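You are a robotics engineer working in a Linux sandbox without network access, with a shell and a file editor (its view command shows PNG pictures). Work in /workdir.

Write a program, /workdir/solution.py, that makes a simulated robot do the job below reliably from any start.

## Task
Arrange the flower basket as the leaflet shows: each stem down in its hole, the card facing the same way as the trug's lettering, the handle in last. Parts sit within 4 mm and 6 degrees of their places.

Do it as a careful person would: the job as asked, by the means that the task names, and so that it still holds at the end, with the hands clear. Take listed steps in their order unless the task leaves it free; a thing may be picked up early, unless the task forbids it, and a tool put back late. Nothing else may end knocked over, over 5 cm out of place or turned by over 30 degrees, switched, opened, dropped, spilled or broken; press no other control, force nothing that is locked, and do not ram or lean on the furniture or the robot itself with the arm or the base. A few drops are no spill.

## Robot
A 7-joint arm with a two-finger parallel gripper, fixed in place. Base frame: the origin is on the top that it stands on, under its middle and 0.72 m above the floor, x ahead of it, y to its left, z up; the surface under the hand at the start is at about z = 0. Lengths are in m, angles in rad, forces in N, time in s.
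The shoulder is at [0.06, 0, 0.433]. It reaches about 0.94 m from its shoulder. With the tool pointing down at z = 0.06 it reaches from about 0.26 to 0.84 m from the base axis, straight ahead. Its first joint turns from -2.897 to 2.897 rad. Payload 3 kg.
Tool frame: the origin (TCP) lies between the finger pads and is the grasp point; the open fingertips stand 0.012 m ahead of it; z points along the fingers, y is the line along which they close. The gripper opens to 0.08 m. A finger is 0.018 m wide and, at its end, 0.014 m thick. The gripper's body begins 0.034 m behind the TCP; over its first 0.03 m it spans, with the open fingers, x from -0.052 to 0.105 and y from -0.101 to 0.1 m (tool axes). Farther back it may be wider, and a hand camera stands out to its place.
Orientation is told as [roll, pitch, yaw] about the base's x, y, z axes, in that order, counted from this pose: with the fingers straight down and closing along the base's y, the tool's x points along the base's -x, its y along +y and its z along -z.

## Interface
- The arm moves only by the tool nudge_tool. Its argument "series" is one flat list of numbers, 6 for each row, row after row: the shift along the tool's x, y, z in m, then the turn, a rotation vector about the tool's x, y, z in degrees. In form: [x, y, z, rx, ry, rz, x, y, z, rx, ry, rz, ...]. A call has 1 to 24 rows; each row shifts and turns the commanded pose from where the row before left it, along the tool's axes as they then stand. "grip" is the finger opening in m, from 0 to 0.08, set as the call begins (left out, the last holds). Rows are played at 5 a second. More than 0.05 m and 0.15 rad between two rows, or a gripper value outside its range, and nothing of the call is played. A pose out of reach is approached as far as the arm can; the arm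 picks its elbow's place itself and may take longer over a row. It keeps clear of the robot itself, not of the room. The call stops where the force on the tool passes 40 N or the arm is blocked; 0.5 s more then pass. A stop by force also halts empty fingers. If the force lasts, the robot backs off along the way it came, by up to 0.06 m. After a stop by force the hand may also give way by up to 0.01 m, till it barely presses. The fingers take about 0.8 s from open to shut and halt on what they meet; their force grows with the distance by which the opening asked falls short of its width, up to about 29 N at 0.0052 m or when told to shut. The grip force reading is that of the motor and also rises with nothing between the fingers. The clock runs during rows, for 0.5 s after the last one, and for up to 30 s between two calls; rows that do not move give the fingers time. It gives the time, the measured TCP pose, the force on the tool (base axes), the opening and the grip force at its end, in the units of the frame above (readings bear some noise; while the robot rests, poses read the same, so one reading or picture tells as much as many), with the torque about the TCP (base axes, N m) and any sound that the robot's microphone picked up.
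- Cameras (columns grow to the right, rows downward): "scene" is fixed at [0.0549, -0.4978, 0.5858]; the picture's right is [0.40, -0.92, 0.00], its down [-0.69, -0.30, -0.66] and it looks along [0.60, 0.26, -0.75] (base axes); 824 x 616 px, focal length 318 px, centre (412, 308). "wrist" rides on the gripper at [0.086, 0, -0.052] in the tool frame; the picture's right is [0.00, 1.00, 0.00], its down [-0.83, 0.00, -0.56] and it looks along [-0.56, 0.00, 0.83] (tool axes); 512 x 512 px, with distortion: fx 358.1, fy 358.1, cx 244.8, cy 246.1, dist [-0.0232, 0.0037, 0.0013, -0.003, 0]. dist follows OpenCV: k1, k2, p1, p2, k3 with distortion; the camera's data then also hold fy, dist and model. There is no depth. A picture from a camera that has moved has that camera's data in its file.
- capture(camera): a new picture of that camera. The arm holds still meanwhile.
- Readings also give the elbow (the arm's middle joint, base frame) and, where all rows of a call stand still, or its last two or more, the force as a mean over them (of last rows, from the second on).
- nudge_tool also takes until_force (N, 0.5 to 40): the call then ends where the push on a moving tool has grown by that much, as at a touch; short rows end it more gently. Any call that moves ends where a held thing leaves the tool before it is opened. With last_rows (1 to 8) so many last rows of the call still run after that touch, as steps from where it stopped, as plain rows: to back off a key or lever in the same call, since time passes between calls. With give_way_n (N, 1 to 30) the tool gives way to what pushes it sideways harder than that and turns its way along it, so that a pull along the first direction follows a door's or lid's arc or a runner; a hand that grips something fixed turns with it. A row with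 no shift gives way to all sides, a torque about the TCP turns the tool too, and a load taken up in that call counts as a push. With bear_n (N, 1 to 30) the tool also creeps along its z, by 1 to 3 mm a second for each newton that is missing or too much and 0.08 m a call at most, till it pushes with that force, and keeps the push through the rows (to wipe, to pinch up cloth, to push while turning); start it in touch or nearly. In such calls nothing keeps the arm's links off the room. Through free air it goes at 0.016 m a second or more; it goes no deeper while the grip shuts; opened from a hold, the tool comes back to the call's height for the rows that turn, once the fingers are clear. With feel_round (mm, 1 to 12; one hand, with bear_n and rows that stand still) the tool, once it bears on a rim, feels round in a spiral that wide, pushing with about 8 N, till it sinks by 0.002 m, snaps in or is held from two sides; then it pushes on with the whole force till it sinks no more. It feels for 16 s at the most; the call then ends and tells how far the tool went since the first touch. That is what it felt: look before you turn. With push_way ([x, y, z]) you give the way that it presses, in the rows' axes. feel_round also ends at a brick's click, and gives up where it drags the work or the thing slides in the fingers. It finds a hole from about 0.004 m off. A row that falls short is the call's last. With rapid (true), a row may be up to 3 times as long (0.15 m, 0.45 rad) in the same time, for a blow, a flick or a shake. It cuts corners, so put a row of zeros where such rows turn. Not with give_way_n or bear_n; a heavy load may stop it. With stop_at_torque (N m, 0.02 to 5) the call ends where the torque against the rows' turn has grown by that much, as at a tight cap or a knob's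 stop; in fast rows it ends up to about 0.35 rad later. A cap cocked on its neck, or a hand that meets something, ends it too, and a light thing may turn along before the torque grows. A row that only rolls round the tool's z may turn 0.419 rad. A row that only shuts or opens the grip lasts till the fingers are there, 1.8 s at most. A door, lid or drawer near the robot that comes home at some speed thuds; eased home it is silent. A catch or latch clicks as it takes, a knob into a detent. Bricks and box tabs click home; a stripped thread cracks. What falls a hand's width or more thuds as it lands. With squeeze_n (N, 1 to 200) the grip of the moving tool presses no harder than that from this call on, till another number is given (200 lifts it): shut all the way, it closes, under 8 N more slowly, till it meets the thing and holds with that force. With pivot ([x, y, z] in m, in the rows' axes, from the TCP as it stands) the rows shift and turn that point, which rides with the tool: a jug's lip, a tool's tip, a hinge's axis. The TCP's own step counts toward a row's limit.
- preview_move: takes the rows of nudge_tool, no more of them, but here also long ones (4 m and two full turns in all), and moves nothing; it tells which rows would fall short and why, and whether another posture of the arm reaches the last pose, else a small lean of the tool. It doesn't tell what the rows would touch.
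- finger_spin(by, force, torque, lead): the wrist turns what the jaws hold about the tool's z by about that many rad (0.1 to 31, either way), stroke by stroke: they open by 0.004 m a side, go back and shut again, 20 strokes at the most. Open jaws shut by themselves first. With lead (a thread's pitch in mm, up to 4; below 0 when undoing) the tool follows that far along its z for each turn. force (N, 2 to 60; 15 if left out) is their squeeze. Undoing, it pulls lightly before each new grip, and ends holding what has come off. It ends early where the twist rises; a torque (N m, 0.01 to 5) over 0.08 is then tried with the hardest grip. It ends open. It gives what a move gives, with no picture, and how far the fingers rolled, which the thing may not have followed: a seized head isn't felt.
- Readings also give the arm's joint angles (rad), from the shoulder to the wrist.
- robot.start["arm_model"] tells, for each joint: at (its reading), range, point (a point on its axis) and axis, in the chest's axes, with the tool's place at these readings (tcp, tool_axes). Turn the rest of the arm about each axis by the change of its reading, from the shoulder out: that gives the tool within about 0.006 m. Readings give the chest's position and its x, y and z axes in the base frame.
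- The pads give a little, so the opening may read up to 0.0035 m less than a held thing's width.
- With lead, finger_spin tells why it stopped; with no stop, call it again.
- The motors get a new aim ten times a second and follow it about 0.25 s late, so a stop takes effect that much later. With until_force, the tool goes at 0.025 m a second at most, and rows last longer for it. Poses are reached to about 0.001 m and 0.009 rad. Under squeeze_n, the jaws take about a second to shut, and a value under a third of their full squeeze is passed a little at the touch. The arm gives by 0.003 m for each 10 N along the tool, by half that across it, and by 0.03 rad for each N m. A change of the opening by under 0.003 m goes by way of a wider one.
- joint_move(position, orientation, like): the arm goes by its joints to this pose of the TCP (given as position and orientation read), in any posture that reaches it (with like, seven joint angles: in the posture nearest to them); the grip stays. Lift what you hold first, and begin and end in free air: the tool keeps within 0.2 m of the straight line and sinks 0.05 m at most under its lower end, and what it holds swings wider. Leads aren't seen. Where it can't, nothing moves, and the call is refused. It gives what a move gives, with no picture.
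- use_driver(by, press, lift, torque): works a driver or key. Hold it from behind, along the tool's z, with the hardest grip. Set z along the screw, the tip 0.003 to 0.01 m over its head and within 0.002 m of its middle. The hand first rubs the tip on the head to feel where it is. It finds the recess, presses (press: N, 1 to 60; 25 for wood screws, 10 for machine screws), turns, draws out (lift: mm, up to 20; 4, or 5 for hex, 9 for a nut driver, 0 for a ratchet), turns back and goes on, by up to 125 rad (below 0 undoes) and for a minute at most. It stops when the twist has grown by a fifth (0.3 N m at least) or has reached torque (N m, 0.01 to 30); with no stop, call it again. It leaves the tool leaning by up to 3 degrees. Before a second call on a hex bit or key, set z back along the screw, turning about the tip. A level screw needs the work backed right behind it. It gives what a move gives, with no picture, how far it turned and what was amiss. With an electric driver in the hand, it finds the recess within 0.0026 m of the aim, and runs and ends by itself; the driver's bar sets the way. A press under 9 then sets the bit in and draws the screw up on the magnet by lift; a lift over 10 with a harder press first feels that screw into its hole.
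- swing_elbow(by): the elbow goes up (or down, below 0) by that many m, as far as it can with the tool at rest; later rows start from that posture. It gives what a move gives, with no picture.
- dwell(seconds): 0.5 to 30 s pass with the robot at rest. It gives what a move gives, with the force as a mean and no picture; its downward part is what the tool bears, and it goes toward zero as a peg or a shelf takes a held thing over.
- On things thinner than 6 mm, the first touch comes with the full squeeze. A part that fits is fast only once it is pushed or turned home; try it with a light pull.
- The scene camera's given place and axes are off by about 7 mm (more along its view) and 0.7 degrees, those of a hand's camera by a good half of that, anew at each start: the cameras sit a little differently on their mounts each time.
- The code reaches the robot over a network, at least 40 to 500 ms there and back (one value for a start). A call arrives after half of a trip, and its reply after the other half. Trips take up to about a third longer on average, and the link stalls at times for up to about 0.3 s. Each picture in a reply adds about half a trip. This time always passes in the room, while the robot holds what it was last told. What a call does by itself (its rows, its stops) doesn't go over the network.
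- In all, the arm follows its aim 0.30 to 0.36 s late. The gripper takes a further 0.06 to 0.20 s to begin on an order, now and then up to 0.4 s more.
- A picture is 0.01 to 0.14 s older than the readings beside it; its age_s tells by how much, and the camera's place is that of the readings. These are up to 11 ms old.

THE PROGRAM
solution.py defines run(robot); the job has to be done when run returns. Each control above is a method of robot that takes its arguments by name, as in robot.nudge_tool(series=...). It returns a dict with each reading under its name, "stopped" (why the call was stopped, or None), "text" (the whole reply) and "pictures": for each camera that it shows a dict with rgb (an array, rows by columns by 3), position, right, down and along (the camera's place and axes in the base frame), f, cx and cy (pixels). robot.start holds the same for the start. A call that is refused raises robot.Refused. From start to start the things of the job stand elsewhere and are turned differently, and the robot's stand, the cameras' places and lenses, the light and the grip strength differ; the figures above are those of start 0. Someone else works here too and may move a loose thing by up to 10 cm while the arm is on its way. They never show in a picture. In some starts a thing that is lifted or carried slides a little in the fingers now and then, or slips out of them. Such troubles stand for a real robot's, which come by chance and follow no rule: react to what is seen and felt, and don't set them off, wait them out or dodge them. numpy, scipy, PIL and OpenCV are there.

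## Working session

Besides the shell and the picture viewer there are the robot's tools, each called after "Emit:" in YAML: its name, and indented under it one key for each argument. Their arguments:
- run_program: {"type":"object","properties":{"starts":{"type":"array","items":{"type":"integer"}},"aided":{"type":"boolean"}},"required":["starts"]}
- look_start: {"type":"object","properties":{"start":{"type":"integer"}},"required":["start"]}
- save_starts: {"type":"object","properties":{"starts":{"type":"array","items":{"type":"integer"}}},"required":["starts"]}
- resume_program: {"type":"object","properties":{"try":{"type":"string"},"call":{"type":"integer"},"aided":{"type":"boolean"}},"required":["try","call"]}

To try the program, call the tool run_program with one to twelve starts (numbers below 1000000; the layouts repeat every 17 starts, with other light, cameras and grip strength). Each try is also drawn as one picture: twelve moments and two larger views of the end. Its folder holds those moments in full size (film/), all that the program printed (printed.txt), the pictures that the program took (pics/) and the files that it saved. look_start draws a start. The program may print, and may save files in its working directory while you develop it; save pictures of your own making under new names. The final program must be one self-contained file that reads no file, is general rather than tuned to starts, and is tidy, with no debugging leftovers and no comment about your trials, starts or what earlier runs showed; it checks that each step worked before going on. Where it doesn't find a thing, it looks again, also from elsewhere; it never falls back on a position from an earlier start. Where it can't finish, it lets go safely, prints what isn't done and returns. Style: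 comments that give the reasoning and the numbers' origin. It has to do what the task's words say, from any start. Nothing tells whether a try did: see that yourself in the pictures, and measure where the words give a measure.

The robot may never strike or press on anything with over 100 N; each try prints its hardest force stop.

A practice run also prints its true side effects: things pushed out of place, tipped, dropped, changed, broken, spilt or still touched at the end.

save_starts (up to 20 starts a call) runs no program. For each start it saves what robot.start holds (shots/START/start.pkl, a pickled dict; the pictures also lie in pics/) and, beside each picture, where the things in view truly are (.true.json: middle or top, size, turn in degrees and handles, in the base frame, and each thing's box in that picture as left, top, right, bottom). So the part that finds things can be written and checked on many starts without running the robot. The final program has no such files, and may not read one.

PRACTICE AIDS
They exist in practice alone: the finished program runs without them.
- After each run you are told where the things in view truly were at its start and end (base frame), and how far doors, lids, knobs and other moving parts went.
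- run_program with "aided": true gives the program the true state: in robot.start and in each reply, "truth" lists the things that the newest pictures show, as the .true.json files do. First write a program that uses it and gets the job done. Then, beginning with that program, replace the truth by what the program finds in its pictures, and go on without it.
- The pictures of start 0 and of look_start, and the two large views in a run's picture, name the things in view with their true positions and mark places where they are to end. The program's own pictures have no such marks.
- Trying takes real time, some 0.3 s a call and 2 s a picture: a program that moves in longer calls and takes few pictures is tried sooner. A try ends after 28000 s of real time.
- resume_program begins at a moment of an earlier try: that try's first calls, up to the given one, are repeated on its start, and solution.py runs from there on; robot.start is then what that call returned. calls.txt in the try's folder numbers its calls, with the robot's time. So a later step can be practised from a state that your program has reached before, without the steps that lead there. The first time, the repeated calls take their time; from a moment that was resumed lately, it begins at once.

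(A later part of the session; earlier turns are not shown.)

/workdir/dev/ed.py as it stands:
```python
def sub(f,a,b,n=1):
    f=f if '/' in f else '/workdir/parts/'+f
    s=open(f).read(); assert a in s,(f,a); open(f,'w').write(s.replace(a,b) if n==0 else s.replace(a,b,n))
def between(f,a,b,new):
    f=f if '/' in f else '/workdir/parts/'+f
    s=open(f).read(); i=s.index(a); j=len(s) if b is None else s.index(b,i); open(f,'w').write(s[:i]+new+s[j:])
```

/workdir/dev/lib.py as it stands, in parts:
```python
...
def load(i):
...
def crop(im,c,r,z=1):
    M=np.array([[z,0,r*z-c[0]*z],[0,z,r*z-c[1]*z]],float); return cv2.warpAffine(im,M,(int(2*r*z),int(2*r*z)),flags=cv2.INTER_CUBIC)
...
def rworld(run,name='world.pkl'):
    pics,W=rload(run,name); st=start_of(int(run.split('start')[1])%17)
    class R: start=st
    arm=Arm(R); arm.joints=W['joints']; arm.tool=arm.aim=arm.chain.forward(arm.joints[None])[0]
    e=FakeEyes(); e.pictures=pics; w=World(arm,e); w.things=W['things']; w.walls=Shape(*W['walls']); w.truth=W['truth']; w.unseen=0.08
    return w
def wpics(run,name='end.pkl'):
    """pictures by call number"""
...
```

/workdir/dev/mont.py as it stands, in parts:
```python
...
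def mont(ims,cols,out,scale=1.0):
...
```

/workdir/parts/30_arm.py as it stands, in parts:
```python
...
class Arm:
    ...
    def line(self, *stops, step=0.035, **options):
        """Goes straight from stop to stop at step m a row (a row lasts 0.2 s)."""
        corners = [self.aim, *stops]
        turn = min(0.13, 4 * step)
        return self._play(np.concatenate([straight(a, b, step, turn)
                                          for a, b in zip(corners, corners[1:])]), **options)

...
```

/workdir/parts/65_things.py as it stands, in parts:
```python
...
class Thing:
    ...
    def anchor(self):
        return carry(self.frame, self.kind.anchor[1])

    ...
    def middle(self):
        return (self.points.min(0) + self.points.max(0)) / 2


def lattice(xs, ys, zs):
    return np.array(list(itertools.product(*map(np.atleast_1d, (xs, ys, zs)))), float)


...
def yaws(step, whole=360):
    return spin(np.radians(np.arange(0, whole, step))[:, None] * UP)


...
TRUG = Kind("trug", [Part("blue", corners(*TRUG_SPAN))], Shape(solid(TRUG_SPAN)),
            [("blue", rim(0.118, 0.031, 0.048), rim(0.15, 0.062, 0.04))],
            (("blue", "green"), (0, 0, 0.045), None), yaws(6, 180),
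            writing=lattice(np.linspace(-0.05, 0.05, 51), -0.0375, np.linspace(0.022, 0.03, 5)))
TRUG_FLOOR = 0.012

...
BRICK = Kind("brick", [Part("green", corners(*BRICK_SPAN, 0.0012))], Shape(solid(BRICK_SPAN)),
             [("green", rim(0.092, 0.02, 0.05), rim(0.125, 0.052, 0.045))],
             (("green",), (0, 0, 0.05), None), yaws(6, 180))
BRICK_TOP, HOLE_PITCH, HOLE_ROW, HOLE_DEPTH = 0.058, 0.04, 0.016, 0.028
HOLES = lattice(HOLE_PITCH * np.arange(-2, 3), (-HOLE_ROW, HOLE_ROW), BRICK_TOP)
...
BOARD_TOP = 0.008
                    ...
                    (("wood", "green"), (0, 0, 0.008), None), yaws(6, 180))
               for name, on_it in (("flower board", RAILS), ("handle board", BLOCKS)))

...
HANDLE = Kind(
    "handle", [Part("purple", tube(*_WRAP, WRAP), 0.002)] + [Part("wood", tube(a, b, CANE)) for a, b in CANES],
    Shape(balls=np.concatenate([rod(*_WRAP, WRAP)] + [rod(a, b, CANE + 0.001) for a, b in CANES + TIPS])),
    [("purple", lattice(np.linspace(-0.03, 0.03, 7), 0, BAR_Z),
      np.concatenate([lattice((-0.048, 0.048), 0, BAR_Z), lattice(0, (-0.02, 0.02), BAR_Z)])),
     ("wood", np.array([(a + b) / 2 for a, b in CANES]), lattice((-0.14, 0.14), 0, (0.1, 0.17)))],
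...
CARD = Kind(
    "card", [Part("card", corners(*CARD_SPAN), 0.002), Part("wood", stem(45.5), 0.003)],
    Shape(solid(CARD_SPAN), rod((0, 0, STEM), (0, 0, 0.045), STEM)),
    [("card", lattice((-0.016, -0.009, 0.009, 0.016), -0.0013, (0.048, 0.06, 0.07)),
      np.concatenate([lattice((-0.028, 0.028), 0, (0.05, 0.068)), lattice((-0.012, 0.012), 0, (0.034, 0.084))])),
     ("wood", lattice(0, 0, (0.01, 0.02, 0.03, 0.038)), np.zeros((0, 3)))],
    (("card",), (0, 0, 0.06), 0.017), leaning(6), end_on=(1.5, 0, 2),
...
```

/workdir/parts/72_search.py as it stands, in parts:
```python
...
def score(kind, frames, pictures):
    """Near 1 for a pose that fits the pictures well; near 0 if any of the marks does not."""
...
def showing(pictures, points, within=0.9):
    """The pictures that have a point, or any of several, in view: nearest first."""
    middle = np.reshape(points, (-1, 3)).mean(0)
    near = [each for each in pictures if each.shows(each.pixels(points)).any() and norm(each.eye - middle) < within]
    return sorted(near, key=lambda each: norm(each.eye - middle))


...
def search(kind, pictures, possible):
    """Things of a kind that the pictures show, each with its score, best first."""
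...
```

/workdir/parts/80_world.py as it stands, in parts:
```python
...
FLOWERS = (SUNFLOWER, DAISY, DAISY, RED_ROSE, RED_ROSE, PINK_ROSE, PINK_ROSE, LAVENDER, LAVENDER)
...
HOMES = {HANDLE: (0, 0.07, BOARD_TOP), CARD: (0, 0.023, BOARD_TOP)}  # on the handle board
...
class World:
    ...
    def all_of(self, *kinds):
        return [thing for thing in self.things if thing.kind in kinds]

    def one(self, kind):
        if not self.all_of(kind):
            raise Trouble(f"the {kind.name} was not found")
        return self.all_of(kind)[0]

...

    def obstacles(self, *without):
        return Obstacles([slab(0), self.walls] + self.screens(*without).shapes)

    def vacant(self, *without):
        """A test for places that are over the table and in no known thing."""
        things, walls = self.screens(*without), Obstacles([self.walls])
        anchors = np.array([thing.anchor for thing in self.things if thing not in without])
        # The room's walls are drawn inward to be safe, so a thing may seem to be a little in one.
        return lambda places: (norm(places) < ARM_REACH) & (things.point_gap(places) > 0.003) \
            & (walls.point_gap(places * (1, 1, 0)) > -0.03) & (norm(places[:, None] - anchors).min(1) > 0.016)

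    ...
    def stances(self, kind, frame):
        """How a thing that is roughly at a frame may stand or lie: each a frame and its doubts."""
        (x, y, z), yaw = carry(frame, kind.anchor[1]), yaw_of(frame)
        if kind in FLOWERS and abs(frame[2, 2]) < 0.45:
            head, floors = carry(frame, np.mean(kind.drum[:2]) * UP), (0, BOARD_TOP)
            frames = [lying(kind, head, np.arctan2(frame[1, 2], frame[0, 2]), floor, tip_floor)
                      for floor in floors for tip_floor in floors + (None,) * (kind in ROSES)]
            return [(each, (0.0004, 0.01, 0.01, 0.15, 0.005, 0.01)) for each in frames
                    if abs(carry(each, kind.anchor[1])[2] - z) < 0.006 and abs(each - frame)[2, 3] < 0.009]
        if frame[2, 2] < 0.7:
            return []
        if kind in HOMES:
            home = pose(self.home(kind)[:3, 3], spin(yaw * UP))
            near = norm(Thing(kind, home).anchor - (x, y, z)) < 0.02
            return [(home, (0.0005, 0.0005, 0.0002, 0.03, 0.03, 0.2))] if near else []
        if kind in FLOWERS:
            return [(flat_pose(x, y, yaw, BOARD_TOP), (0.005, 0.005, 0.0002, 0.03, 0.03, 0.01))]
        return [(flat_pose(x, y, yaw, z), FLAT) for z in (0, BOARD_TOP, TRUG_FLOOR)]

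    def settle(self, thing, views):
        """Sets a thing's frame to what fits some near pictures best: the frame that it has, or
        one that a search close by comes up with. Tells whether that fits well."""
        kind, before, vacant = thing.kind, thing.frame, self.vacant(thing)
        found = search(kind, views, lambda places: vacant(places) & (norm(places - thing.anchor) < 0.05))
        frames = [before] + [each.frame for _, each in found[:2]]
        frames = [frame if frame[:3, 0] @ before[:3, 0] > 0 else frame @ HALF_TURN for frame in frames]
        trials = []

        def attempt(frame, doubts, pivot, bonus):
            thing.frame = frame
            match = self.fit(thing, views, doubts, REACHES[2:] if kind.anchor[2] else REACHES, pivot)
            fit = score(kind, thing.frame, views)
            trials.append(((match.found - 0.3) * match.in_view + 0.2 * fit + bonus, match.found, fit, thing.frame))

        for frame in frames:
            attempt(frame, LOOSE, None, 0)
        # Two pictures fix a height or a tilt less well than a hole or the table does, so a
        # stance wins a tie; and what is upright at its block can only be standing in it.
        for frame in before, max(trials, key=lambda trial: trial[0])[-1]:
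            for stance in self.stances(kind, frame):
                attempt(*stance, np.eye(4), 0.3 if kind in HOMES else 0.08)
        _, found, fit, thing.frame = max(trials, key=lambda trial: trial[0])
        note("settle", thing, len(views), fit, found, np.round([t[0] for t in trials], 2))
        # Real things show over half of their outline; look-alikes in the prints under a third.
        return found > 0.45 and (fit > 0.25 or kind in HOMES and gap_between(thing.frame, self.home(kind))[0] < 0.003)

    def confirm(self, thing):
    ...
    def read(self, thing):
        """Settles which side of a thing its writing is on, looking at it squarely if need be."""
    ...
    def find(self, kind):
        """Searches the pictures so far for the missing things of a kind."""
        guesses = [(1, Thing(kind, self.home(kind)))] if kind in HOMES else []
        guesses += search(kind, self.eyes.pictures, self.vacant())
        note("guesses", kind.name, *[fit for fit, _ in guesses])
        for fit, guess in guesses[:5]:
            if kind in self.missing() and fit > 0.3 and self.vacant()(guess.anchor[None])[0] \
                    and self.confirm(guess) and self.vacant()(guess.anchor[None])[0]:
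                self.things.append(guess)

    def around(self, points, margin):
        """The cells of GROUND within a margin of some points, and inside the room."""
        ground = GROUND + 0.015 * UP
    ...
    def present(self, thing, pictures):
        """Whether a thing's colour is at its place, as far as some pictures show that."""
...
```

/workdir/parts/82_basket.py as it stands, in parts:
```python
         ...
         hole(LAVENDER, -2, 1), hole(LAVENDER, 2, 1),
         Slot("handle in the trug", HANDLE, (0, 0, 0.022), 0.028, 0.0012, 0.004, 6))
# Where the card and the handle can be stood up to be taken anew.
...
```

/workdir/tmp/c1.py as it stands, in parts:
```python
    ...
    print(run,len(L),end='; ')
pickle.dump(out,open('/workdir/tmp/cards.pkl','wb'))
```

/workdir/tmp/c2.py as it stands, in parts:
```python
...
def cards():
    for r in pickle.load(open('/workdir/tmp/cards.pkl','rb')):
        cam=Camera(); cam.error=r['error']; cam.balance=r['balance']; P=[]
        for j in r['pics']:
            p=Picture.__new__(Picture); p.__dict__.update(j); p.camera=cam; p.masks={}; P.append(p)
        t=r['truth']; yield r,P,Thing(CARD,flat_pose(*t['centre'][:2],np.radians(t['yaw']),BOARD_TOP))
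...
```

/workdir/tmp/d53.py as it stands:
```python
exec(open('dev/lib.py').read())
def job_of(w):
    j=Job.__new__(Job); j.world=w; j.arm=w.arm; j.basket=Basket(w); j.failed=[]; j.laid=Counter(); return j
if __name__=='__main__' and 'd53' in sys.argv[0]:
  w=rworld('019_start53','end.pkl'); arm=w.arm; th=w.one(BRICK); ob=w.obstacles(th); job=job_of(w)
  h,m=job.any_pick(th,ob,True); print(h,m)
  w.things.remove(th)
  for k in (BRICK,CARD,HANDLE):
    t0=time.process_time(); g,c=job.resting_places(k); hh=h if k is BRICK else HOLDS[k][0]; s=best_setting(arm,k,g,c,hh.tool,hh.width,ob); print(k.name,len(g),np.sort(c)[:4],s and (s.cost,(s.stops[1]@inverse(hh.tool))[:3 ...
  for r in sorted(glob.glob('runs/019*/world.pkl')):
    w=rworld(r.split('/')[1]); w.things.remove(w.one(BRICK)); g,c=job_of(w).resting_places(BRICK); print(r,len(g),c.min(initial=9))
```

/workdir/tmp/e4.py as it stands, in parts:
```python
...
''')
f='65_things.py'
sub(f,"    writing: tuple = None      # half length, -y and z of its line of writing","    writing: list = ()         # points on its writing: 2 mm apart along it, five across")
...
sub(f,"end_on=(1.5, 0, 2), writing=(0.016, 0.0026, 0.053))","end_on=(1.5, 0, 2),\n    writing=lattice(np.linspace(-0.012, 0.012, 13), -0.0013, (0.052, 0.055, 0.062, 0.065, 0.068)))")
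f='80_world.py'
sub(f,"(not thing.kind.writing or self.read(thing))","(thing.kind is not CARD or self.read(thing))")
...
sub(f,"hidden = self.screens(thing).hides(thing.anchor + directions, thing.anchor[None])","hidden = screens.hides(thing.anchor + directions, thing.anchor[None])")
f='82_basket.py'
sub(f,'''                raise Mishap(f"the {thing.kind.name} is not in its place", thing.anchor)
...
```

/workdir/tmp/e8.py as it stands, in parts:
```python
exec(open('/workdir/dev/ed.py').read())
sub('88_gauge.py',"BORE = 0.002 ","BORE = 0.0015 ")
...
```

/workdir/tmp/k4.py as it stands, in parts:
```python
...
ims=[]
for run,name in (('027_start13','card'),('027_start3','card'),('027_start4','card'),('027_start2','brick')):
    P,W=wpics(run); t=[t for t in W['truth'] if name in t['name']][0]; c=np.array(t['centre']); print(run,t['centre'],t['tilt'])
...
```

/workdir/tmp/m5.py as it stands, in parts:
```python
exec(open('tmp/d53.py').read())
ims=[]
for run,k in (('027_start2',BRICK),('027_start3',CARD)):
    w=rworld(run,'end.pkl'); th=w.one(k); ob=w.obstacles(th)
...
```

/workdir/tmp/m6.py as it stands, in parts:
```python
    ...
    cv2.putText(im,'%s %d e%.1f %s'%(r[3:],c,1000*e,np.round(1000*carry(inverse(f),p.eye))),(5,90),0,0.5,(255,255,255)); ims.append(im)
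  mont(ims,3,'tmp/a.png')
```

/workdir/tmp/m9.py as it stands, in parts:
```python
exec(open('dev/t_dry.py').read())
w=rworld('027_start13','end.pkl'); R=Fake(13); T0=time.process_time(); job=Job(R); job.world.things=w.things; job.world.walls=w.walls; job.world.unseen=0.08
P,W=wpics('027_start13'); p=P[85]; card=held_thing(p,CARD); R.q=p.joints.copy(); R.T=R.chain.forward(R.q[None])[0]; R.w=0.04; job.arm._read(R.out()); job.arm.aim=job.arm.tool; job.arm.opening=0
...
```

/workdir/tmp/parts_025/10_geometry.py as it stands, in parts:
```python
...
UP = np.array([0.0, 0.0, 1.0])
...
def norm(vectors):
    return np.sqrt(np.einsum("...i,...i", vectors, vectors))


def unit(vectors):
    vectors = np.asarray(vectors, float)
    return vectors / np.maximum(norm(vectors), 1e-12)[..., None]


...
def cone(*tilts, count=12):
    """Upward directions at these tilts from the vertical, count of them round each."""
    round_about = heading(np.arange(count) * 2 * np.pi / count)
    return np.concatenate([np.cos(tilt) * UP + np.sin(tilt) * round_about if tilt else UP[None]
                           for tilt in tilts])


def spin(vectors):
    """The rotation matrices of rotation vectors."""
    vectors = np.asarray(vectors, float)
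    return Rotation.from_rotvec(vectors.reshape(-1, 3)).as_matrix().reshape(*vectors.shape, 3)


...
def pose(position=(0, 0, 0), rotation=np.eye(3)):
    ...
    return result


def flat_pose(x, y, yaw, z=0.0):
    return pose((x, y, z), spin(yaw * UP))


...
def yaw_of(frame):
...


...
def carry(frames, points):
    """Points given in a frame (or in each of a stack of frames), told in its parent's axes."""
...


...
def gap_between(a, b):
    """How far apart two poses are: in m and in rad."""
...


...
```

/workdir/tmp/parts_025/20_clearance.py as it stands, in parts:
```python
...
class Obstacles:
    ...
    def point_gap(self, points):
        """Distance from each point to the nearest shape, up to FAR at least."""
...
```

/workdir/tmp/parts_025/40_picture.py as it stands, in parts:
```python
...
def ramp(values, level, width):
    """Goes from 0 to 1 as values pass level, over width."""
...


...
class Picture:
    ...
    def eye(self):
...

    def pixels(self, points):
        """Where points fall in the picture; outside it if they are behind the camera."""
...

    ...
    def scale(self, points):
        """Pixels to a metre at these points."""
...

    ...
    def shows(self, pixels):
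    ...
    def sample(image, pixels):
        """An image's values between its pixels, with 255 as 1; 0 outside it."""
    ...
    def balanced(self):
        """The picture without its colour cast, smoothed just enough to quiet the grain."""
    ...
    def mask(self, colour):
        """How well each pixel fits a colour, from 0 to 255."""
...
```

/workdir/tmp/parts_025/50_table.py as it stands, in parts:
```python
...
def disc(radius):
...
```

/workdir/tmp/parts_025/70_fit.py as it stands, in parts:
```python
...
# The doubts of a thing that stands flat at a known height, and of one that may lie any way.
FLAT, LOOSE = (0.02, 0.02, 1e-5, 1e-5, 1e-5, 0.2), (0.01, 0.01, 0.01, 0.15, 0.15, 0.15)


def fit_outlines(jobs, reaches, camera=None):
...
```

```bash
cd /workdir; export OMP_NUM_THREADS=1; cat > tmp/e.py <<'E'
exec(open('/workdir/dev/ed.py').read())
f='80_world.py'
sub(f,'''    def obstacles(self, *without):''','''    def sockets(self, kind):
        """The places at which a kind of thing stands when it is down in a block, the trug or the brick."""
        places = [self.home(kind)[:3, 3]] if kind in HOMES else []
        if kind is HANDLE:
            return places + [carry(self.one(TRUG).frame, HANDLE_SEAT * UP)]
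        return places + [place for brick in self.all_of(BRICK) * (kind is not BRICK)
                         for place in carry(brick.frame, HOLES - HOLE_DEPTH * UP)]

    def obstacles(self, *without):''')
between(f,'''        if kind in HOMES:
            home = pose(self.home(kind)[:3, 3], spin(yaw * UP))''','''        if kind in FLOWERS:
            return [(flat_pose(x, y, yaw, BOARD_TOP)''','''        places = [place for place in self.sockets(kind) if norm(place + kind.anchor[1] - (x, y, z)) < 0.02]
        if places or kind in HOMES:
            return [(pose(place, spin(yaw * UP)), IN_SOCKET) for place in places]
''')
sub(f,'''        # stance wins a tie; and what is upright at its block can only be standing in it.
        for frame in before, max(trials, key=lambda trial: trial[0])[-1]:
            for stance in self.stances(kind, frame):
                attempt(*stance, np.eye(4), 0.3 if kind in HOMES else 0.08)
        _, found, fit, thing.frame = max(trials, key=lambda trial: trial[0])
''','''        # stance wins a tie; and what is upright at a socket can only be standing in it.
        for frame in before, max(trials, key=lambda trial: trial[0])[-1]:
            for stance, doubts in self.stances(kind, frame):
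                attempt(stance, doubts, np.eye(4), 0.3 if doubts is IN_SOCKET else 0.08)
        _, found, fit, doubts, thing.frame = max(trials, key=lambda trial: trial[0])
''')
sub(f,'match.found, fit, thing.frame))','match.found, fit, doubts, thing.frame))')
sub(f,'''        return found > 0.45 and (fit > 0.25 or kind in HOMES and gap_between(thing.frame, self.home(kind))[0] < 0.003)
''','''        if doubts is IN_SOCKET:
            return found > 0.35 and self.present(thing, views)
        return found > 0.45 and fit > 0.25 and not (kind is CARD and thing.frame[2, 2] > 0.9)
''')
sub(f,'''        guesses += search(kind, self.eyes.pictures, self.vacant())
''','''        guesses += search(kind, self.eyes.pictures, self.vacant())
        # What slips out over a hole may drop into it, and then only its top part shows.
        frames = pose(np.reshape(self.sockets(kind), (-1, 1, 3)), yaws(15, 180)).reshape(-1, 4, 4)
        frames = frames[self.vacant()(carry(frames, kind.anchor[1]))]
        if len(frames):
            fits = score(replace(kind, marks=kind.marks[:1]), frames, self.eyes.pictures)
            guesses.append((fits.max() + 0.1, Thing(kind, frames[fits.argmax()])))
        guesses.sort(key=lambda guess: -guess[0])
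''')
sub('70_fit.py','''FLAT, LOOSE = (0.02, 0.02, 1e-5, 1e-5, 1e-5, 0.2), (0.01, 0.01, 0.01, 0.15, 0.15, 0.15)
''','''FLAT, LOOSE = (0.02, 0.02, 1e-5, 1e-5, 1e-5, 0.2), (0.01, 0.01, 0.01, 0.15, 0.15, 0.15)
IN_SOCKET = (0.0005, 0.0005, 0.0002, 0.03, 0.03, 0.2)  # down in a hole it can only lean and turn
''')
sub('65_things.py','TRUG_FLOOR = 0.012','TRUG_FLOOR, HANDLE_SEAT = 0.012, 0.022')
sub('82_basket.py','HANDLE, (0, 0, 0.022)','HANDLE, (0, 0, HANDLE_SEAT)')
E
python3 tmp/e.py; cat > tmp/n1.py <<'E'
exec(open('tmp/d53.py').read())
def note(*w):
    if w[0] in('guesses','settle','front'): print('  ',*[('<%s %s %s yaw %.0f>'%(x.kind.name,x.middle.round(3),x.frame[:3,2].round(2),np.degrees(yaw_of(x.frame))) if isinstance(x,Thing) else '%.3g'%x if isinstance(x,float) else x) for x in w],flush=True)
def offline(run,lo,hi):
    P,W=wpics(run); w=rworld(run,'end.pkl'); w.eyes.pictures=[p for c,p in P.items() if lo<=c<=hi]; w.look=lambda *a:None
    def nv(thing,count=2):
        v=[p for p in showing(w.eyes.pictures,thing.anchor,0.42) if p.shows(p.pixels(thing.points)).mean()>.9]; return v[:3]
    w.near_views=nv
    return w
if 'n1' in sys.argv[0]:
  for run,lo,hi in (('027_start4',96,121),('027_start11',89,125),('027_start13',88,130),('027_start3',93,109)):
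    w=offline(run,lo,hi); w.things=[t for t in w.things if t.kind is not CARD]; t=[t for t in w.truth if 'card' in t['name']][0]; print(run,t['centre'],t['tilt'],t['yaw']); w.find(CARD); print(len(w.all_of(CARD)))
E
timeout 500 python3 -W ignore tmp/n1.py
```

```text
027_start4 [0.539, -0.099, 0.079] 3 -54.0
   guesses card 1 0.405 0.364 0.282 0.266 0.25 0.237 0.235 0.234 0.23 0.228 0.209 0.205
   settle <card [ 0.74  -0.359  0.045] [ 0. -0.  1.] yaw -29> 2 0.14 0.0191 [-0.12  0.1   0.1 ]
   settle <card [ 0.537 -0.099  0.079] [-0.07 -0.03  1.  ] yaw 126> 3 0.484 0.684 [0.48 0.25 0.47 0.71]
   front <card [ 0.537 -0.099  0.079] [-0.07 -0.03  1.  ] yaw 126> -1.5
1
027_start11 [0.42, -0.003, 0.079] 3 -134.0
   guesses card 1 0.418 0.411 0.392 0.33 0.28 0.279 0.273 0.272 0.183 0.161 0.161 0.158 0.156
   settle <card [ 0.308 -0.322  0.045] [ 0.02 -0.01  1.  ] yaw -116> 2 0.139 0.153 [-0.06  0.21  0.19]
   settle <card [ 0.534 -0.156  0.065] [-0.99  0.15 -0.03] yaw -98> 3 0.373 0.0898 [-0.11]
   settle <card [0.703 0.009 0.027] [-0.9   0.45 -0.02] yaw -117> 3 0.104 0.239 [-0.01]
0
027_start13 [0.334, -0.155, 0.011] 90 -68.0
   guesses card 1 0.27 0.239 0.137 0.136 0.127 0.123 0.122 0.119 0.118 0.106
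   settle <card [ 0.408 -0.187  0.045] [-0.02  0.    1.  ] yaw -116> 3 0.117 0.14 [0.01 0.19 0.19]
0
027_start3 [0.308, 0.284, 0.003] 90 -105.0
   guesses card 1 0.989 0.644 0.55 0.534 0.48 0.381 0.381 0.378 0.364 0.356 0.328 0.248 0.222 0.126
   settle <card [0.326 0.018 0.045] [-0.01 -0.01  1.  ] yaw -73> 2 0.139 0.195 [0.07 0.24 0.24]
   settle <card [0.304 0.29  0.001] [-0.97  0.25  0.04] yaw -104> 2 0.951 0.919 [0.81 0.8  0.16]
   front <card [0.304 0.29  0.001] [-0.97  0.25  0.04] yaw -104> 2.5
1
```

```bash
cd /workdir; export OMP_NUM_THREADS=1; cat > tmp/n2.py <<'E'
exec(open('tmp/n1.py').read())
ims=[]
for run,lo,hi in (('027_start4',96,100),('027_start11',89,100),('027_start11',101,125),('027_start13',88,99),('027_start13',100,140)):
    w=offline(run,lo,hi); t=[t for t in w.truth if 'card' in t['name']][0]; c=np.array(t['centre']); ps=showing(w.eyes.pictures,c)[:4]
    for p in ps+ps[-1:]*(4-len(ps)):
        r=0.05*p.scale(c); a=crop(bgr(p),p.pixels(c),r,100/r); b=crop(cv2.cvtColor(p.mask('card'),cv2.COLOR_GRAY2BGR),p.pixels(c),r,100/r); cv2.putText(a,'%d %.2f'%(p.call,norm(p.eye-c)),(2,12),0,.4,(255,255,255)); ims+=[cv2.resize(a,(190,190)),cv2.resize(b,(190,190))]
mont(ims,8,'tmp/a.png')
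E
timeout 500 python3 -W ignore tmp/n2.py
```

```text
(no output)
```

View /workdir/tmp/a.png

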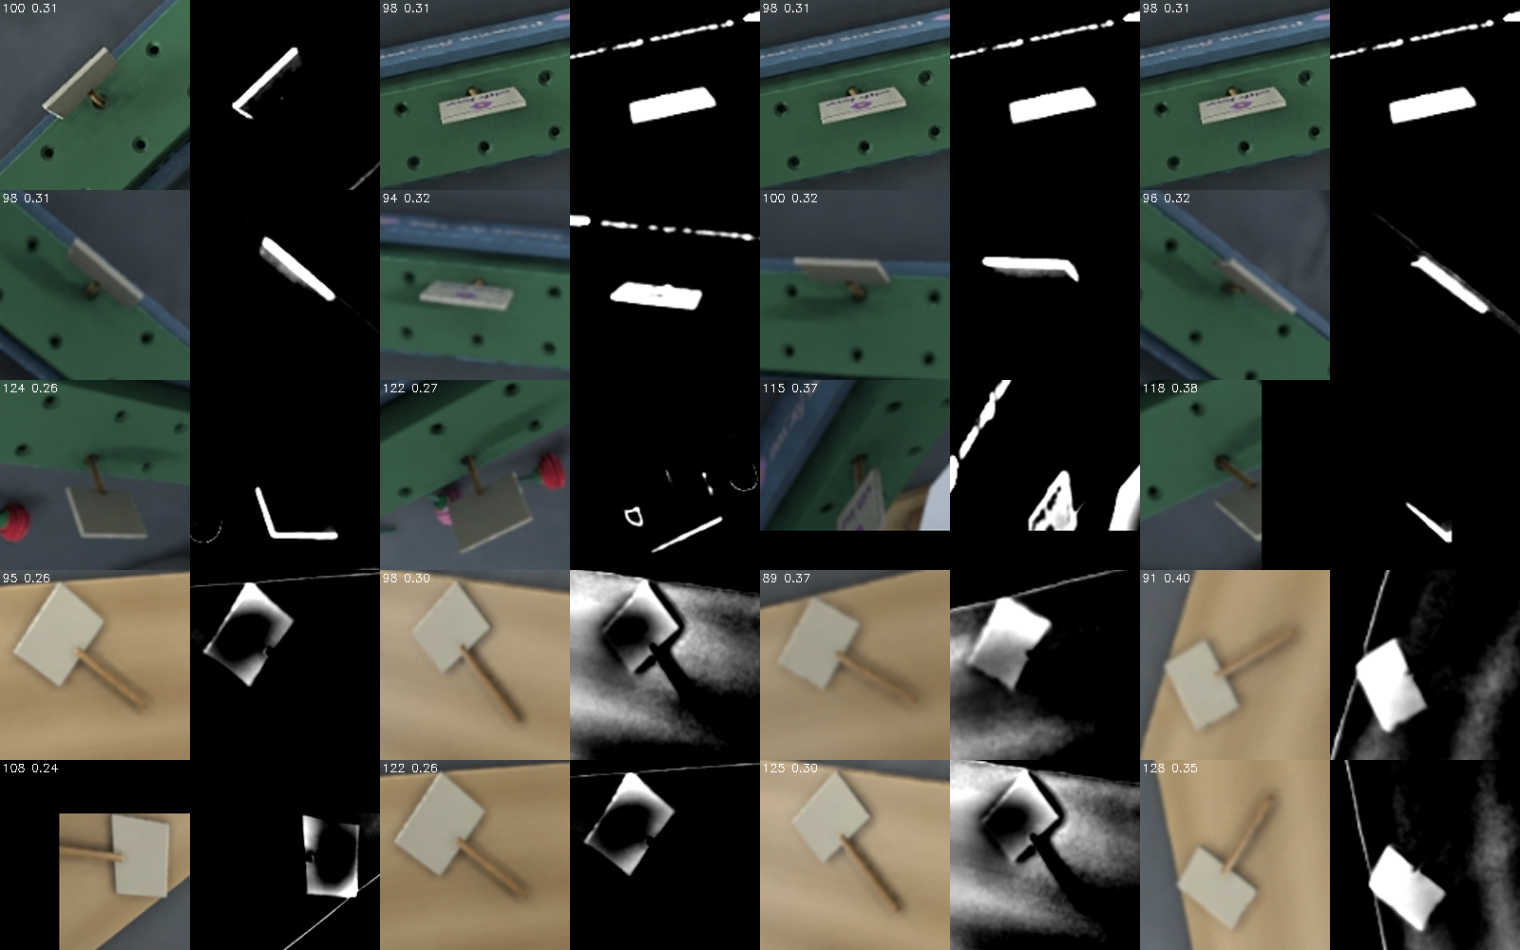

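```bash
cd /workdir; export OMP_NUM_THREADS=1; cat > tmp/n3.py <<'E'
exec(open('tmp/d53.py').read())
OUT=[]
for d in sorted(glob.glob('runs/02[57]*')):
    P,W=wpics(d[5:]); n=0; last=None
    for c,p in P.items():
        t=[t for t in p.truth if 'card' in t['name']]
        if not t or p.held: continue
        t=t[0]; cc=np.array(t['centre'])
        if norm(p.eye-cc)>0.42 or not p.shows(p.pixels(cc+0.04*cone(1.5))).all(): continue
        key=tuple(np.round(cc,2))
        n=n+1 if key==last else 0; last=key
        if n>=9: continue
        p.masks={}; OUT.append((d[5:],c,p,t))
print(len(OUT)); pickle.dump(OUT,open('tmp/cards.pkl','wb'))
E
timeout 570 python3 -W ignore tmp/n3.py; cat > tmp/n4.py <<'E'
exec(open('tmp/d53.py').read())
D=pickle.load(open('tmp/cards.pkl','rb')); print(D[0][3])
def cframe(t):
    return pose(t['centre'],spin(np.radians(t['yaw'])*UP)@spin((np.radians(90 if t['tilt']==90 else -t['tilt'] if t['tilt']>45 else 0),0,0)))@pose((0,0,-0.037))
if 'n4' in sys.argv[0]:
  im=np.full((700,1000,3),255,np.uint8)
  def dot(rgb,col):
    r,g,b=np.log(rgb); cv2.circle(im,(int(200+800*(g-b)),int(500-1200*(r-g))),3,col,-1)
  for x in np.arange(-.2,1,.1): cv2.line(im,(int(200+800*x),0),(int(200+800*x),700),(200,200,200)); cv2.putText(im,'%.1f'%x,(int(200+800*x),690),0,.4,(0,0,0)); cv2.line(im,(0,int(500-1200*x)),(1000,int(500-1200*x)),(200,200,200)); cv2.putText(im,'%.1f'%x,(0,int(500-1200*x)),0,.4,(0,0,0))
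  for r,c,p,t in D:
    f=cframe(t); B=p.balanced(); S=lambda pts:np.median(255*p.sample(B,p.pixels(pts)),0)
    face=-f[:3,1]@unit(p.eye-f[:3,3])
    if abs(face)>0.3: dot(S(carry(f,lattice((-.016,-.013,.013,.016),-0.0013,(.05,.06,.07)))),(0,0,255) if t['tilt']>45 else (0,160,0) if t['centre'][2]>0.07 else (255,0,255))
    for u in p.truth:
        if 'board' in u['name'] or 'handle b' in u['name']:
            g=flat_pose(*u['centre'][:2],np.radians(u['yaw']))
            for q in carry(g,lattice((-.132,.132),(-.03,.04),.008)):
                if p.shows(p.pixels(q[None])).all(): dot(S(q[None]),(30,100,160))
            for q in carry(g,lattice((-.17,.17),0,0)):
                if p.shows(p.pixels(q[None])).all(): dot(S(q[None]),(120,120,120))
  cv2.imwrite('tmp/a.png',im)
E
timeout 300 python3 -W ignore tmp/n4.py
```

```text
316
{'name': 'greeting card pick', 'centre': [0.353, 0.068, 0.045], 'size': [0.04, 0.005, 0.074], 'yaw': -71.0, 'tilt': 2, 'foot_top_z': [0.008, 0.082]}
```

View /workdir/tmp/a.png

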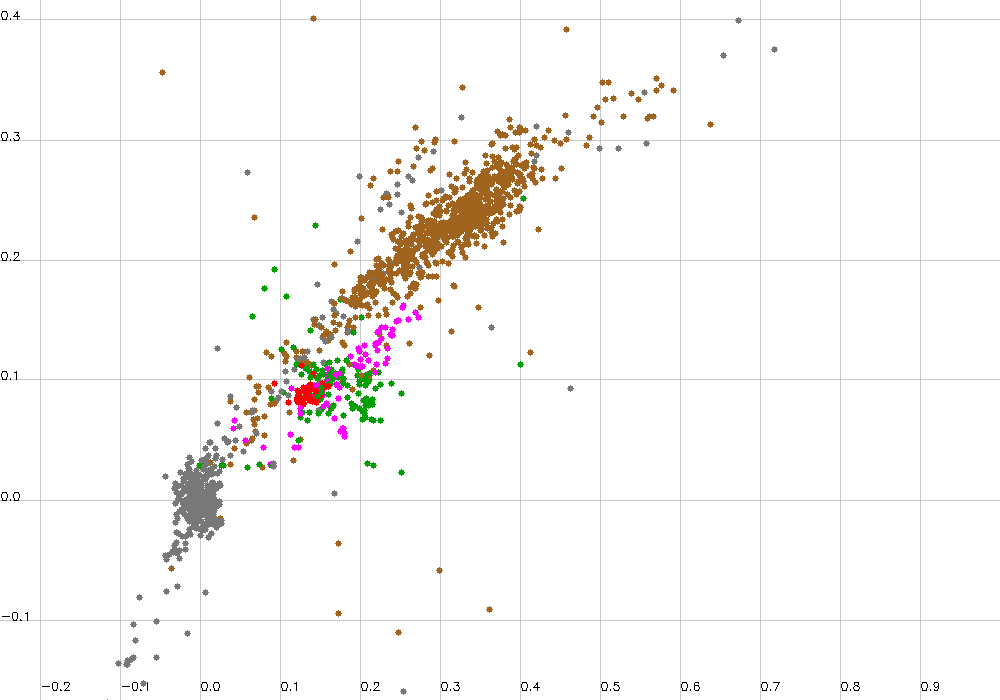

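```bash
cd /workdir; export OMP_NUM_THREADS=1; cp -r parts tmp/parts_028pre; cat > tmp/e.py <<'E'
exec(open('/workdir/dev/ed.py').read())
between('40_picture.py','            # The light varies more than twofold','            self.masks = {name','''            # The light varies more than twofold over the table, so paper and petals are told by
            # being greyish and brighter than what is round them, or by lying on wood.
            around = cv2.blur(cv2.erode(cv2.blur(value, (7, 7)), np.ones((15, 15))), (51, 51))
            bright = ramp(value / around + 0.5 * cv2.blur(fits["wood"], (41, 41)), 1.5, 0.3)
            fits["pale"] = bright * ramp(-saturation, -0.3, 0.07) * (1 - fits["blue"]) * (1 - fits["green"])
            # In the shade the card is as dark as the table, but it stays cream: its green is 10 to
            # 28 % over its blue, and its red is 5 % less than that of wood with the same share.
            red, green, blue = cv2.split(np.log(cv2.GaussianBlur(rgb, (0, 0), 0.8)))
            cream = ramp(-np.abs(green - blue - 0.195), -0.12, 0.04) * ramp(red - green, 0.02, 0.03) \\
                * ramp(0.48 * (green - blue) - (red - green), -0.045, 0.025)
            fits["card"] = np.maximum(cream, fits["pale"] * ramp(-saturation, -0.22, 0.06))
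''')
E
python3 tmp/e.py; cat > tmp/n5.py <<'E'
exec(open('tmp/n4.py').read())
ims=[]; rng=np.random.default_rng(0)
sel=[d for d in D if d[0] in('027_start13','027_start11') and d[1]>88][::2]+[D[i] for i in rng.choice(len(D),40,False)]
for r,c,p,t in sel[:40]:
    cc=carry(cframe(t),(0,0,.05)); r=0.045*p.scale(cc); a=crop(bgr(p),p.pixels(cc),r,100/r); b=crop(cv2.cvtColor(p.mask('card'),cv2.COLOR_GRAY2BGR),p.pixels(cc),r,100/r); ims+=[cv2.resize(a,(150,150)),cv2.resize(b,(150,150))]
mont(ims,10,'tmp/a.png')
E
timeout 300 python3 -W ignore tmp/n5.py
```

```text
{'name': 'greeting card pick', 'centre': [0.353, 0.068, 0.045], 'size': [0.04, 0.005, 0.074], 'yaw': -71.0, 'tilt': 2, 'foot_top_z': [0.008, 0.082]}
```

View /workdir/tmp/a.png

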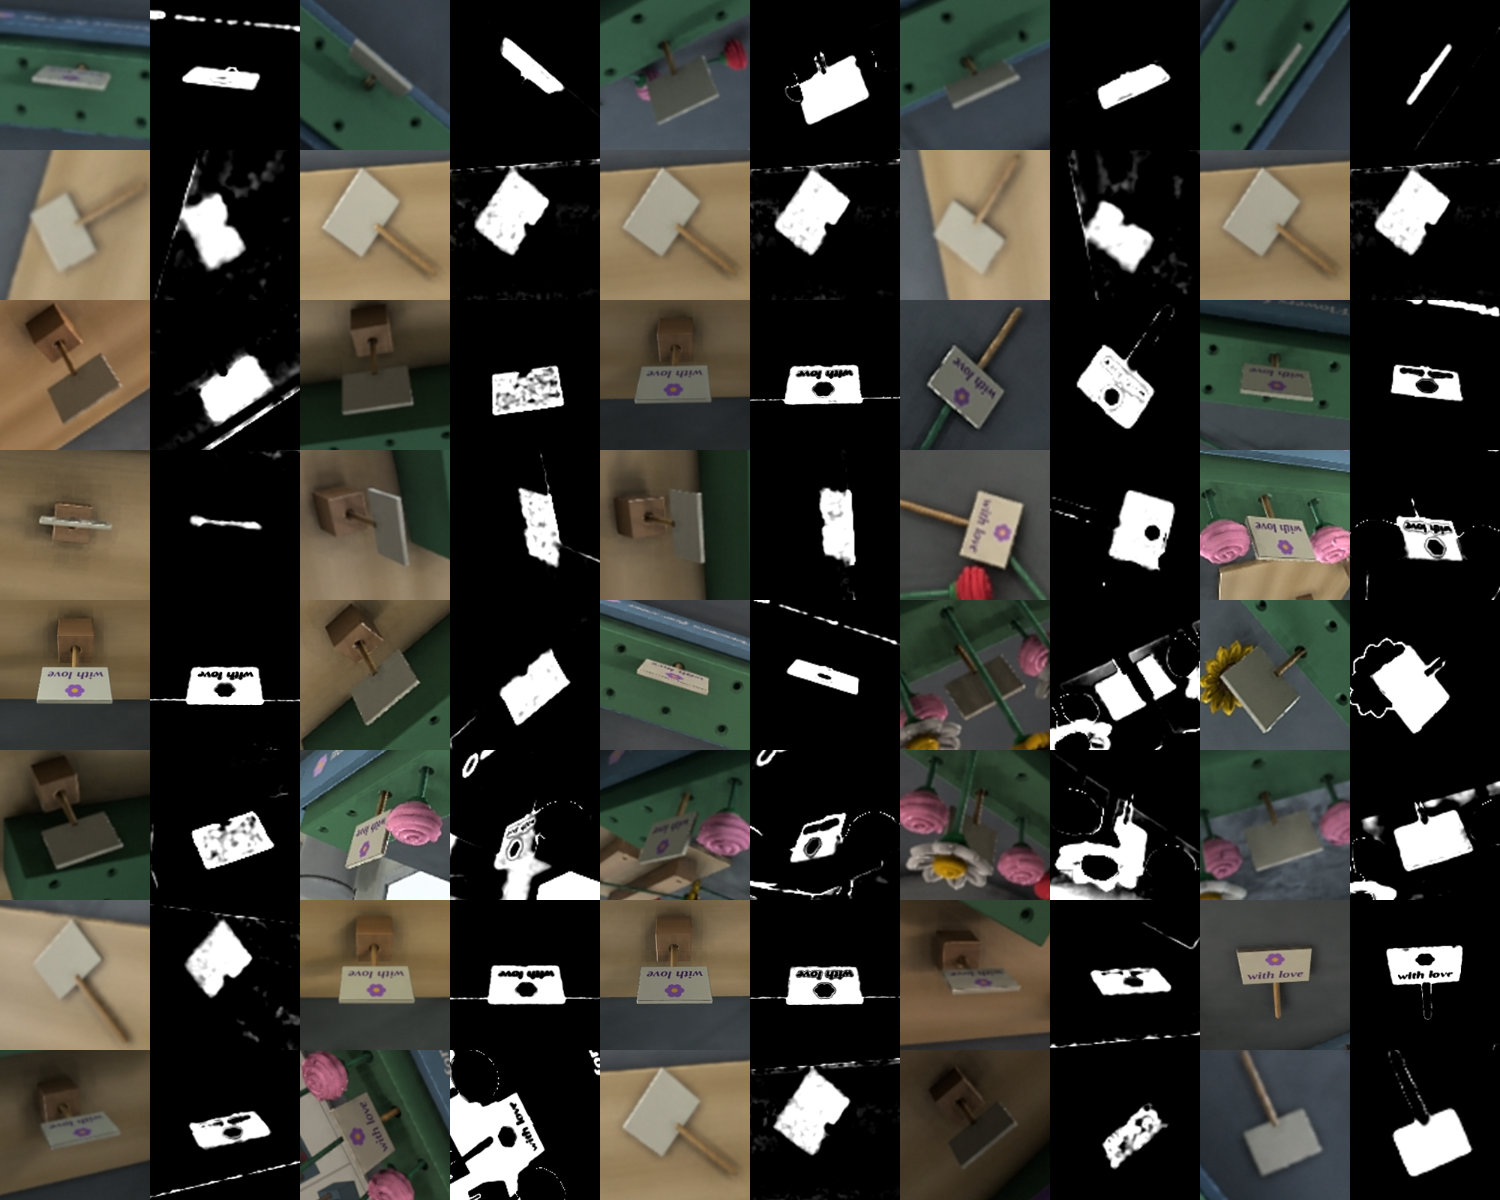

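```bash
cd /workdir; export OMP_NUM_THREADS=1; grep -n -A3 "^def disc" parts/*.py; cat > tmp/e.py <<'E'
exec(open('/workdir/dev/ed.py').read())
sub('40_picture.py','''(red - green), -0.045, 0.025)
            fits["card"] = np.maximum(cream, fits["pale"] * ramp(-saturation, -0.22, 0.06))
''','''(red - green), -0.045, 0.025)
            paper = np.maximum(cream, fits["pale"] * ramp(-saturation, -0.22, 0.06))
            fits["card"] = cv2.morphologyEx(paper, cv2.MORPH_CLOSE, disc(2))
            # Its pick is a thin line that is browner than its ground, even where that is the board.
            fits["pick"] = fits["wood"] * ramp(cv2.morphologyEx(red - blue, cv2.MORPH_TOPHAT, disc(5)), 0.07, 0.06)
''')
sub('65_things.py','("wood", lattice(0, 0, (0.01, 0.02, 0.03, 0.038))','("pick", lattice(0, 0, (0.01, 0.02, 0.03, 0.038))')
E
python3 tmp/e.py; timeout 300 python3 -W ignore tmp/n1.py;  timeout 280 python3 -W ignore tmp/g1.py card
```

```text
parts/50_table.py:11:def disc(radius):
parts/50_table.py-12-    return cv2.getStructuringElement(cv2.MORPH_ELLIPSE, (2 * radius + 1,) * 2)
parts/50_table.py-13-
parts/50_table.py-14-
027_start4 [0.539, -0.099, 0.079] 3 -54.0
   guesses card 1 0.659 0.477 0.424 0.384 0.357 0.355 0.354 0.306 0.288 0.252 0.244 0.223 0.182 0.18
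   settle <card [ 0.74  -0.359  0.045] [0. 0. 1.] yaw -28> 2 0.213 0.0318 [-0.13  0.12  0.13]
   settle <card [ 0.538 -0.099  0.079] [-0.07 -0.03  1.  ] yaw 127> 3 0.564 0.744 [0.52 0.53 0.14 0.77 0.74]
   front <card [ 0.538 -0.099  0.079] [-0.07 -0.03  1.  ] yaw 127> -1.5
1
027_start11 [0.42, -0.003, 0.079] 3 -134.0
   guesses card 1 0.632 0.575 0.431 0.41 0.338 0.336 0.333 0.183 0.181 0.163 0.159 0.158 0.156
   settle <card [ 0.308 -0.322  0.045] [ 0.02 -0.01  1.  ] yaw -116> 2 0.0535 0.153 [-0.08  0.19  0.18]
   settle <card [ 0.419 -0.002  0.079] [-0.07  0.05  1.  ] yaw 47> 3 0.595 0.83 [ 0.57  0.57 -0.12  0.85  0.85]
   front <card [ 0.419 -0.002  0.079] [-0.07  0.05  1.  ] yaw 47> -1
1
027_start13 [0.334, -0.155, 0.011] 90 -68.0
   guesses card 1 0.965 0.328 0.246 0.138 0.137 0.136 0.124 0.12 0.12 0.117 0.106
   settle <card [ 0.408 -0.187  0.045] [-0.02  0.01  1.  ] yaw -116> 3 0.0389 0.148 [-0.01  0.18  0.18]
0
027_start3 [0.308, 0.284, 0.003] 90 -105.0
   guesses card 1 0.963 0.409 0.381 0.377 0.363 0.356 0.341 0.318 0.317 0.305 0.171 0.169 0.133
   settle <card [0.326 0.018 0.045] [-0.01 -0.01  1.  ] yaw -73> 2 0.0587 0.201 [0.04 0.23 0.23]
   settle <card [0.304 0.29  0.002] [-0.97  0.26  0.01] yaw -105> 3 0.969 0.983 [0.88 0.82 0.03]
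   front <card [0.304 0.29  0.002] [-0.97  0.26  0.01] yaw -105> 2.5
1
51 -1.9, 1.7,-0.6 | 0.9, 0.2, 1.4 |-1.6, 1.6,-0.2 |-1.2, 1.4,-0.2 |-2.7, 2.3,-0.9 |-1.5, 1.5,-0.1 |-4.1, 3.0,-2.0 |-6.8, 4.6,-3.7  [0.84 0.84]
52 -1.1, 0.2,-1.2 | 1.5,-1.5, 0.6 |-1.0, 0.1,-0.8 |-0.7,-0.3,-1.6 |-1.2, 0.1,-1.6 |-1.1, 0.2,-1.2 |-3.4, 1.7,-2.9 |-6.0, 3.6,-3.7  [0.99 0.99]
53 -0.6, 0.7,-1.5 | 2.2,-1.3, 0.1 |-0.4, 0.5,-1.3 |-0.0, 0.0,-1.8 |-1.4, 1.3,-1.7 |-0.6, 0.7,-1.5 |-2.8, 2.2,-3.1 |-5.6, 4.4,-3.9  [1. 1.]
54 -1.1, 0.0,-0.5 | 2.3,-2.9, 0.6 |-1.0,-0.1,-0.3 |-0.8,-0.2,-0.6 |-1.7, 0.4,-0.9 |-0.9,-0.1,-0.2 |-3.1, 1.4,-1.8 |-7.3, 4.4,-4.0  [1. 1.]
57  0.2, 1.0,-1.0 | 2.4,-0.6, 0.5 | 0.3, 0.9,-0.7 | 0.8, 0.3,-1.5 |-0.2, 1.1,-1.6 | 0.4, 0.8,-0.6 |-2.0, 2.5,-2.9 |-5.2, 5.2,-3.6  [1. 1.]
60  1.5, 0.7,-2.6 |-1.0,-0.8,-0.8 | 1.4, 0.6,-2.3 | 1.0, 0.0,-2.9 | 1.4, 0.3,-3.1 | 1.1, 0.1,-2.8 | 3.8, 2.1,-4.2 | 7.6, 4.6,-6.2  [1. 1.]
61  0.1, 0.7,-1.9 | 3.7,-1.3, 0.2 | 0.4, 0.6,-1.6 | 0.7, 0.4,-1.7 |-0.9, 1.2,-2.5 | 0.1, 0.7,-1.9 |-1.9, 1.7,-3.4 |-7.6,11.1, 4.5  [0.97 0.97]
66 -1.0, 0.3,-1.9 | 2.0,-1.7,-0.2 |-0.9, 0.2,-1.6 |-0.8, 0.1,-1.9 |-1.6, 0.7,-2.2 |-1.0, 0.3,-1.9 |-3.2, 1.7,-3.4 |-7.3,11.1, 5.5  [0.95 0.95]
70.372134814
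```

```bash
cd /workdir; export OMP_NUM_THREADS=1; python3 - <<'E'
exec(open('/workdir/dev/ed.py').read())
sub('80_world.py','(things.point_gap(places) > 0.003)','(things.point_gap(places + 0.005 * UP) > 0.003)')
E
timeout 300 python3 -W ignore tmp/n1.py | grep -A4 start13; for f in runs/025*/log.txt runs/027*/log.txt; do echo "${f:5:12} $(grep 'gauge <card\|felt <card' $f | sed 's/.*gauge <card.*dyaw[-0-9.]*> \(\[.*\]\) .*/G\1/; s/.*felt <card.*depth \([-0-9.]*\) of.*/F\1/' | tr '\n' ' ' | cut -c1-200)"; done
```

```text
027_start13 [0.334, -0.155, 0.011] 90 -68.0
   guesses card 1 0.968 0.328 0.246 0.137 0.136 0.124 0.12 0.12 0.117 0.106
   settle <card [ 0.408 -0.187  0.045] [-0.02  0.01  1.  ] yaw -116> 3 0.0389 0.148 [-0.01  0.18  0.18]
   settle <card [ 0.33  -0.163  0.008] [-0.91 -0.39  0.15] yaw -67> 3 0.887 0.775 [ 0.54  0.55 -0.09]
   front <card [ 0.33  -0.163  0.008] [-0.91 -0.39  0.15] yaw -67> 4.5
025_start73/ G[-0.6  0.1 -1. ] [-0.4 -1.2 -0.2] F27 
025_start74/ 
025_start75/ G[-0.4  0.1 -0.7] [-0.4 -1.5 -0.5] F1.23 F26.9 
025_start76/ G[-0.8 -0.4 -0.1] [-0.5 -1.2 -0.4] F27.6 
025_start77/ G[0.3 0.  1.4] [-0.6 -5.4  0.8] 
025_start78/ G[1.5 0.2 5.3] [-0.  -2.1 -0.1] F3.44 F-0.262 F26.8 
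025_start79/ G[-0.4  0.  -1.3] [-0.8 -1.2 -0.7] F26.1 
025_start80/ G[-0.3 -0.  -1.8] [ 0.1 -0.2 -0.5] F-0.785 F26.2 
025_start81/ G[-0.3 -0.2 -0.5] [ 0.4 -1.2  0.2] F27.7 
025_start82/ G[-0.6 -0.3 -0.3] [-0.1 -1.   1. ] F27.7 
025_start83/ G[ 0.1 -0.2  0.5] [ 0.2 -2.1  0.1] F27.8 
025_start84/ G[-0.3 -0.1 -0.8] [ 0.3 -1.1  0.2] F27.3 
027_start0/l G[-0.4  0.  -0.9] [-0.9 -0.7 -0.5] 
027_start1/l G[-0.4 -0.1 -0.7] [ 0.6 -2.3 -0. ] G[ 2.8 -0.3  0.4] [ 0.5 -0.5 -0.8] F28.2 
027_start11/ G[-0.3  0.   0.1] [ 0.4 -1.5  0.5] 
027_start13/ G[-0.7 -0.5  0.2] [-0.1 -0.6  0.5] 
027_start2/l 
027_start3/l G[-0.6 -0.1 -0.3] [ 1.1 -1.4  0.5] 
027_start4/l G[-0.4  0.2 -1.3] [-0.2 -1.  -0.5] 
027_start5/l G[-0.3 -0.   0.1] [-0.3 -1.7 -0.6] G[-0.2 -0.2 -0.6] [0.9 0.7 0.6] F26.7 
027_start8/l G[-0.3 -0.3 -0.2] [-0.2 -0.5  0.6] G[ 1.  -0.3  0.1] [-0.2  2.  -0.7] F2.69 F1.27 F21.6 G[-0.1  0.  -0.5] [0.1 1.9 0.5] F27.4 
027_start83/ G[-0.  -0.1  0.3] [ 0.5 -2.2  0.1] G[ 1.8 -0.1  1.7] [0.  6.8 0.1] G[-0.7 -0.  -0.3] [ 0.3 -2.   0.2] F1.53 F1.47 F1.57 F2.39 F2.29 F21.3 G[-0.2 -0.1 -0.7] [ 0.5 -0.5 -0. ] F27 
```

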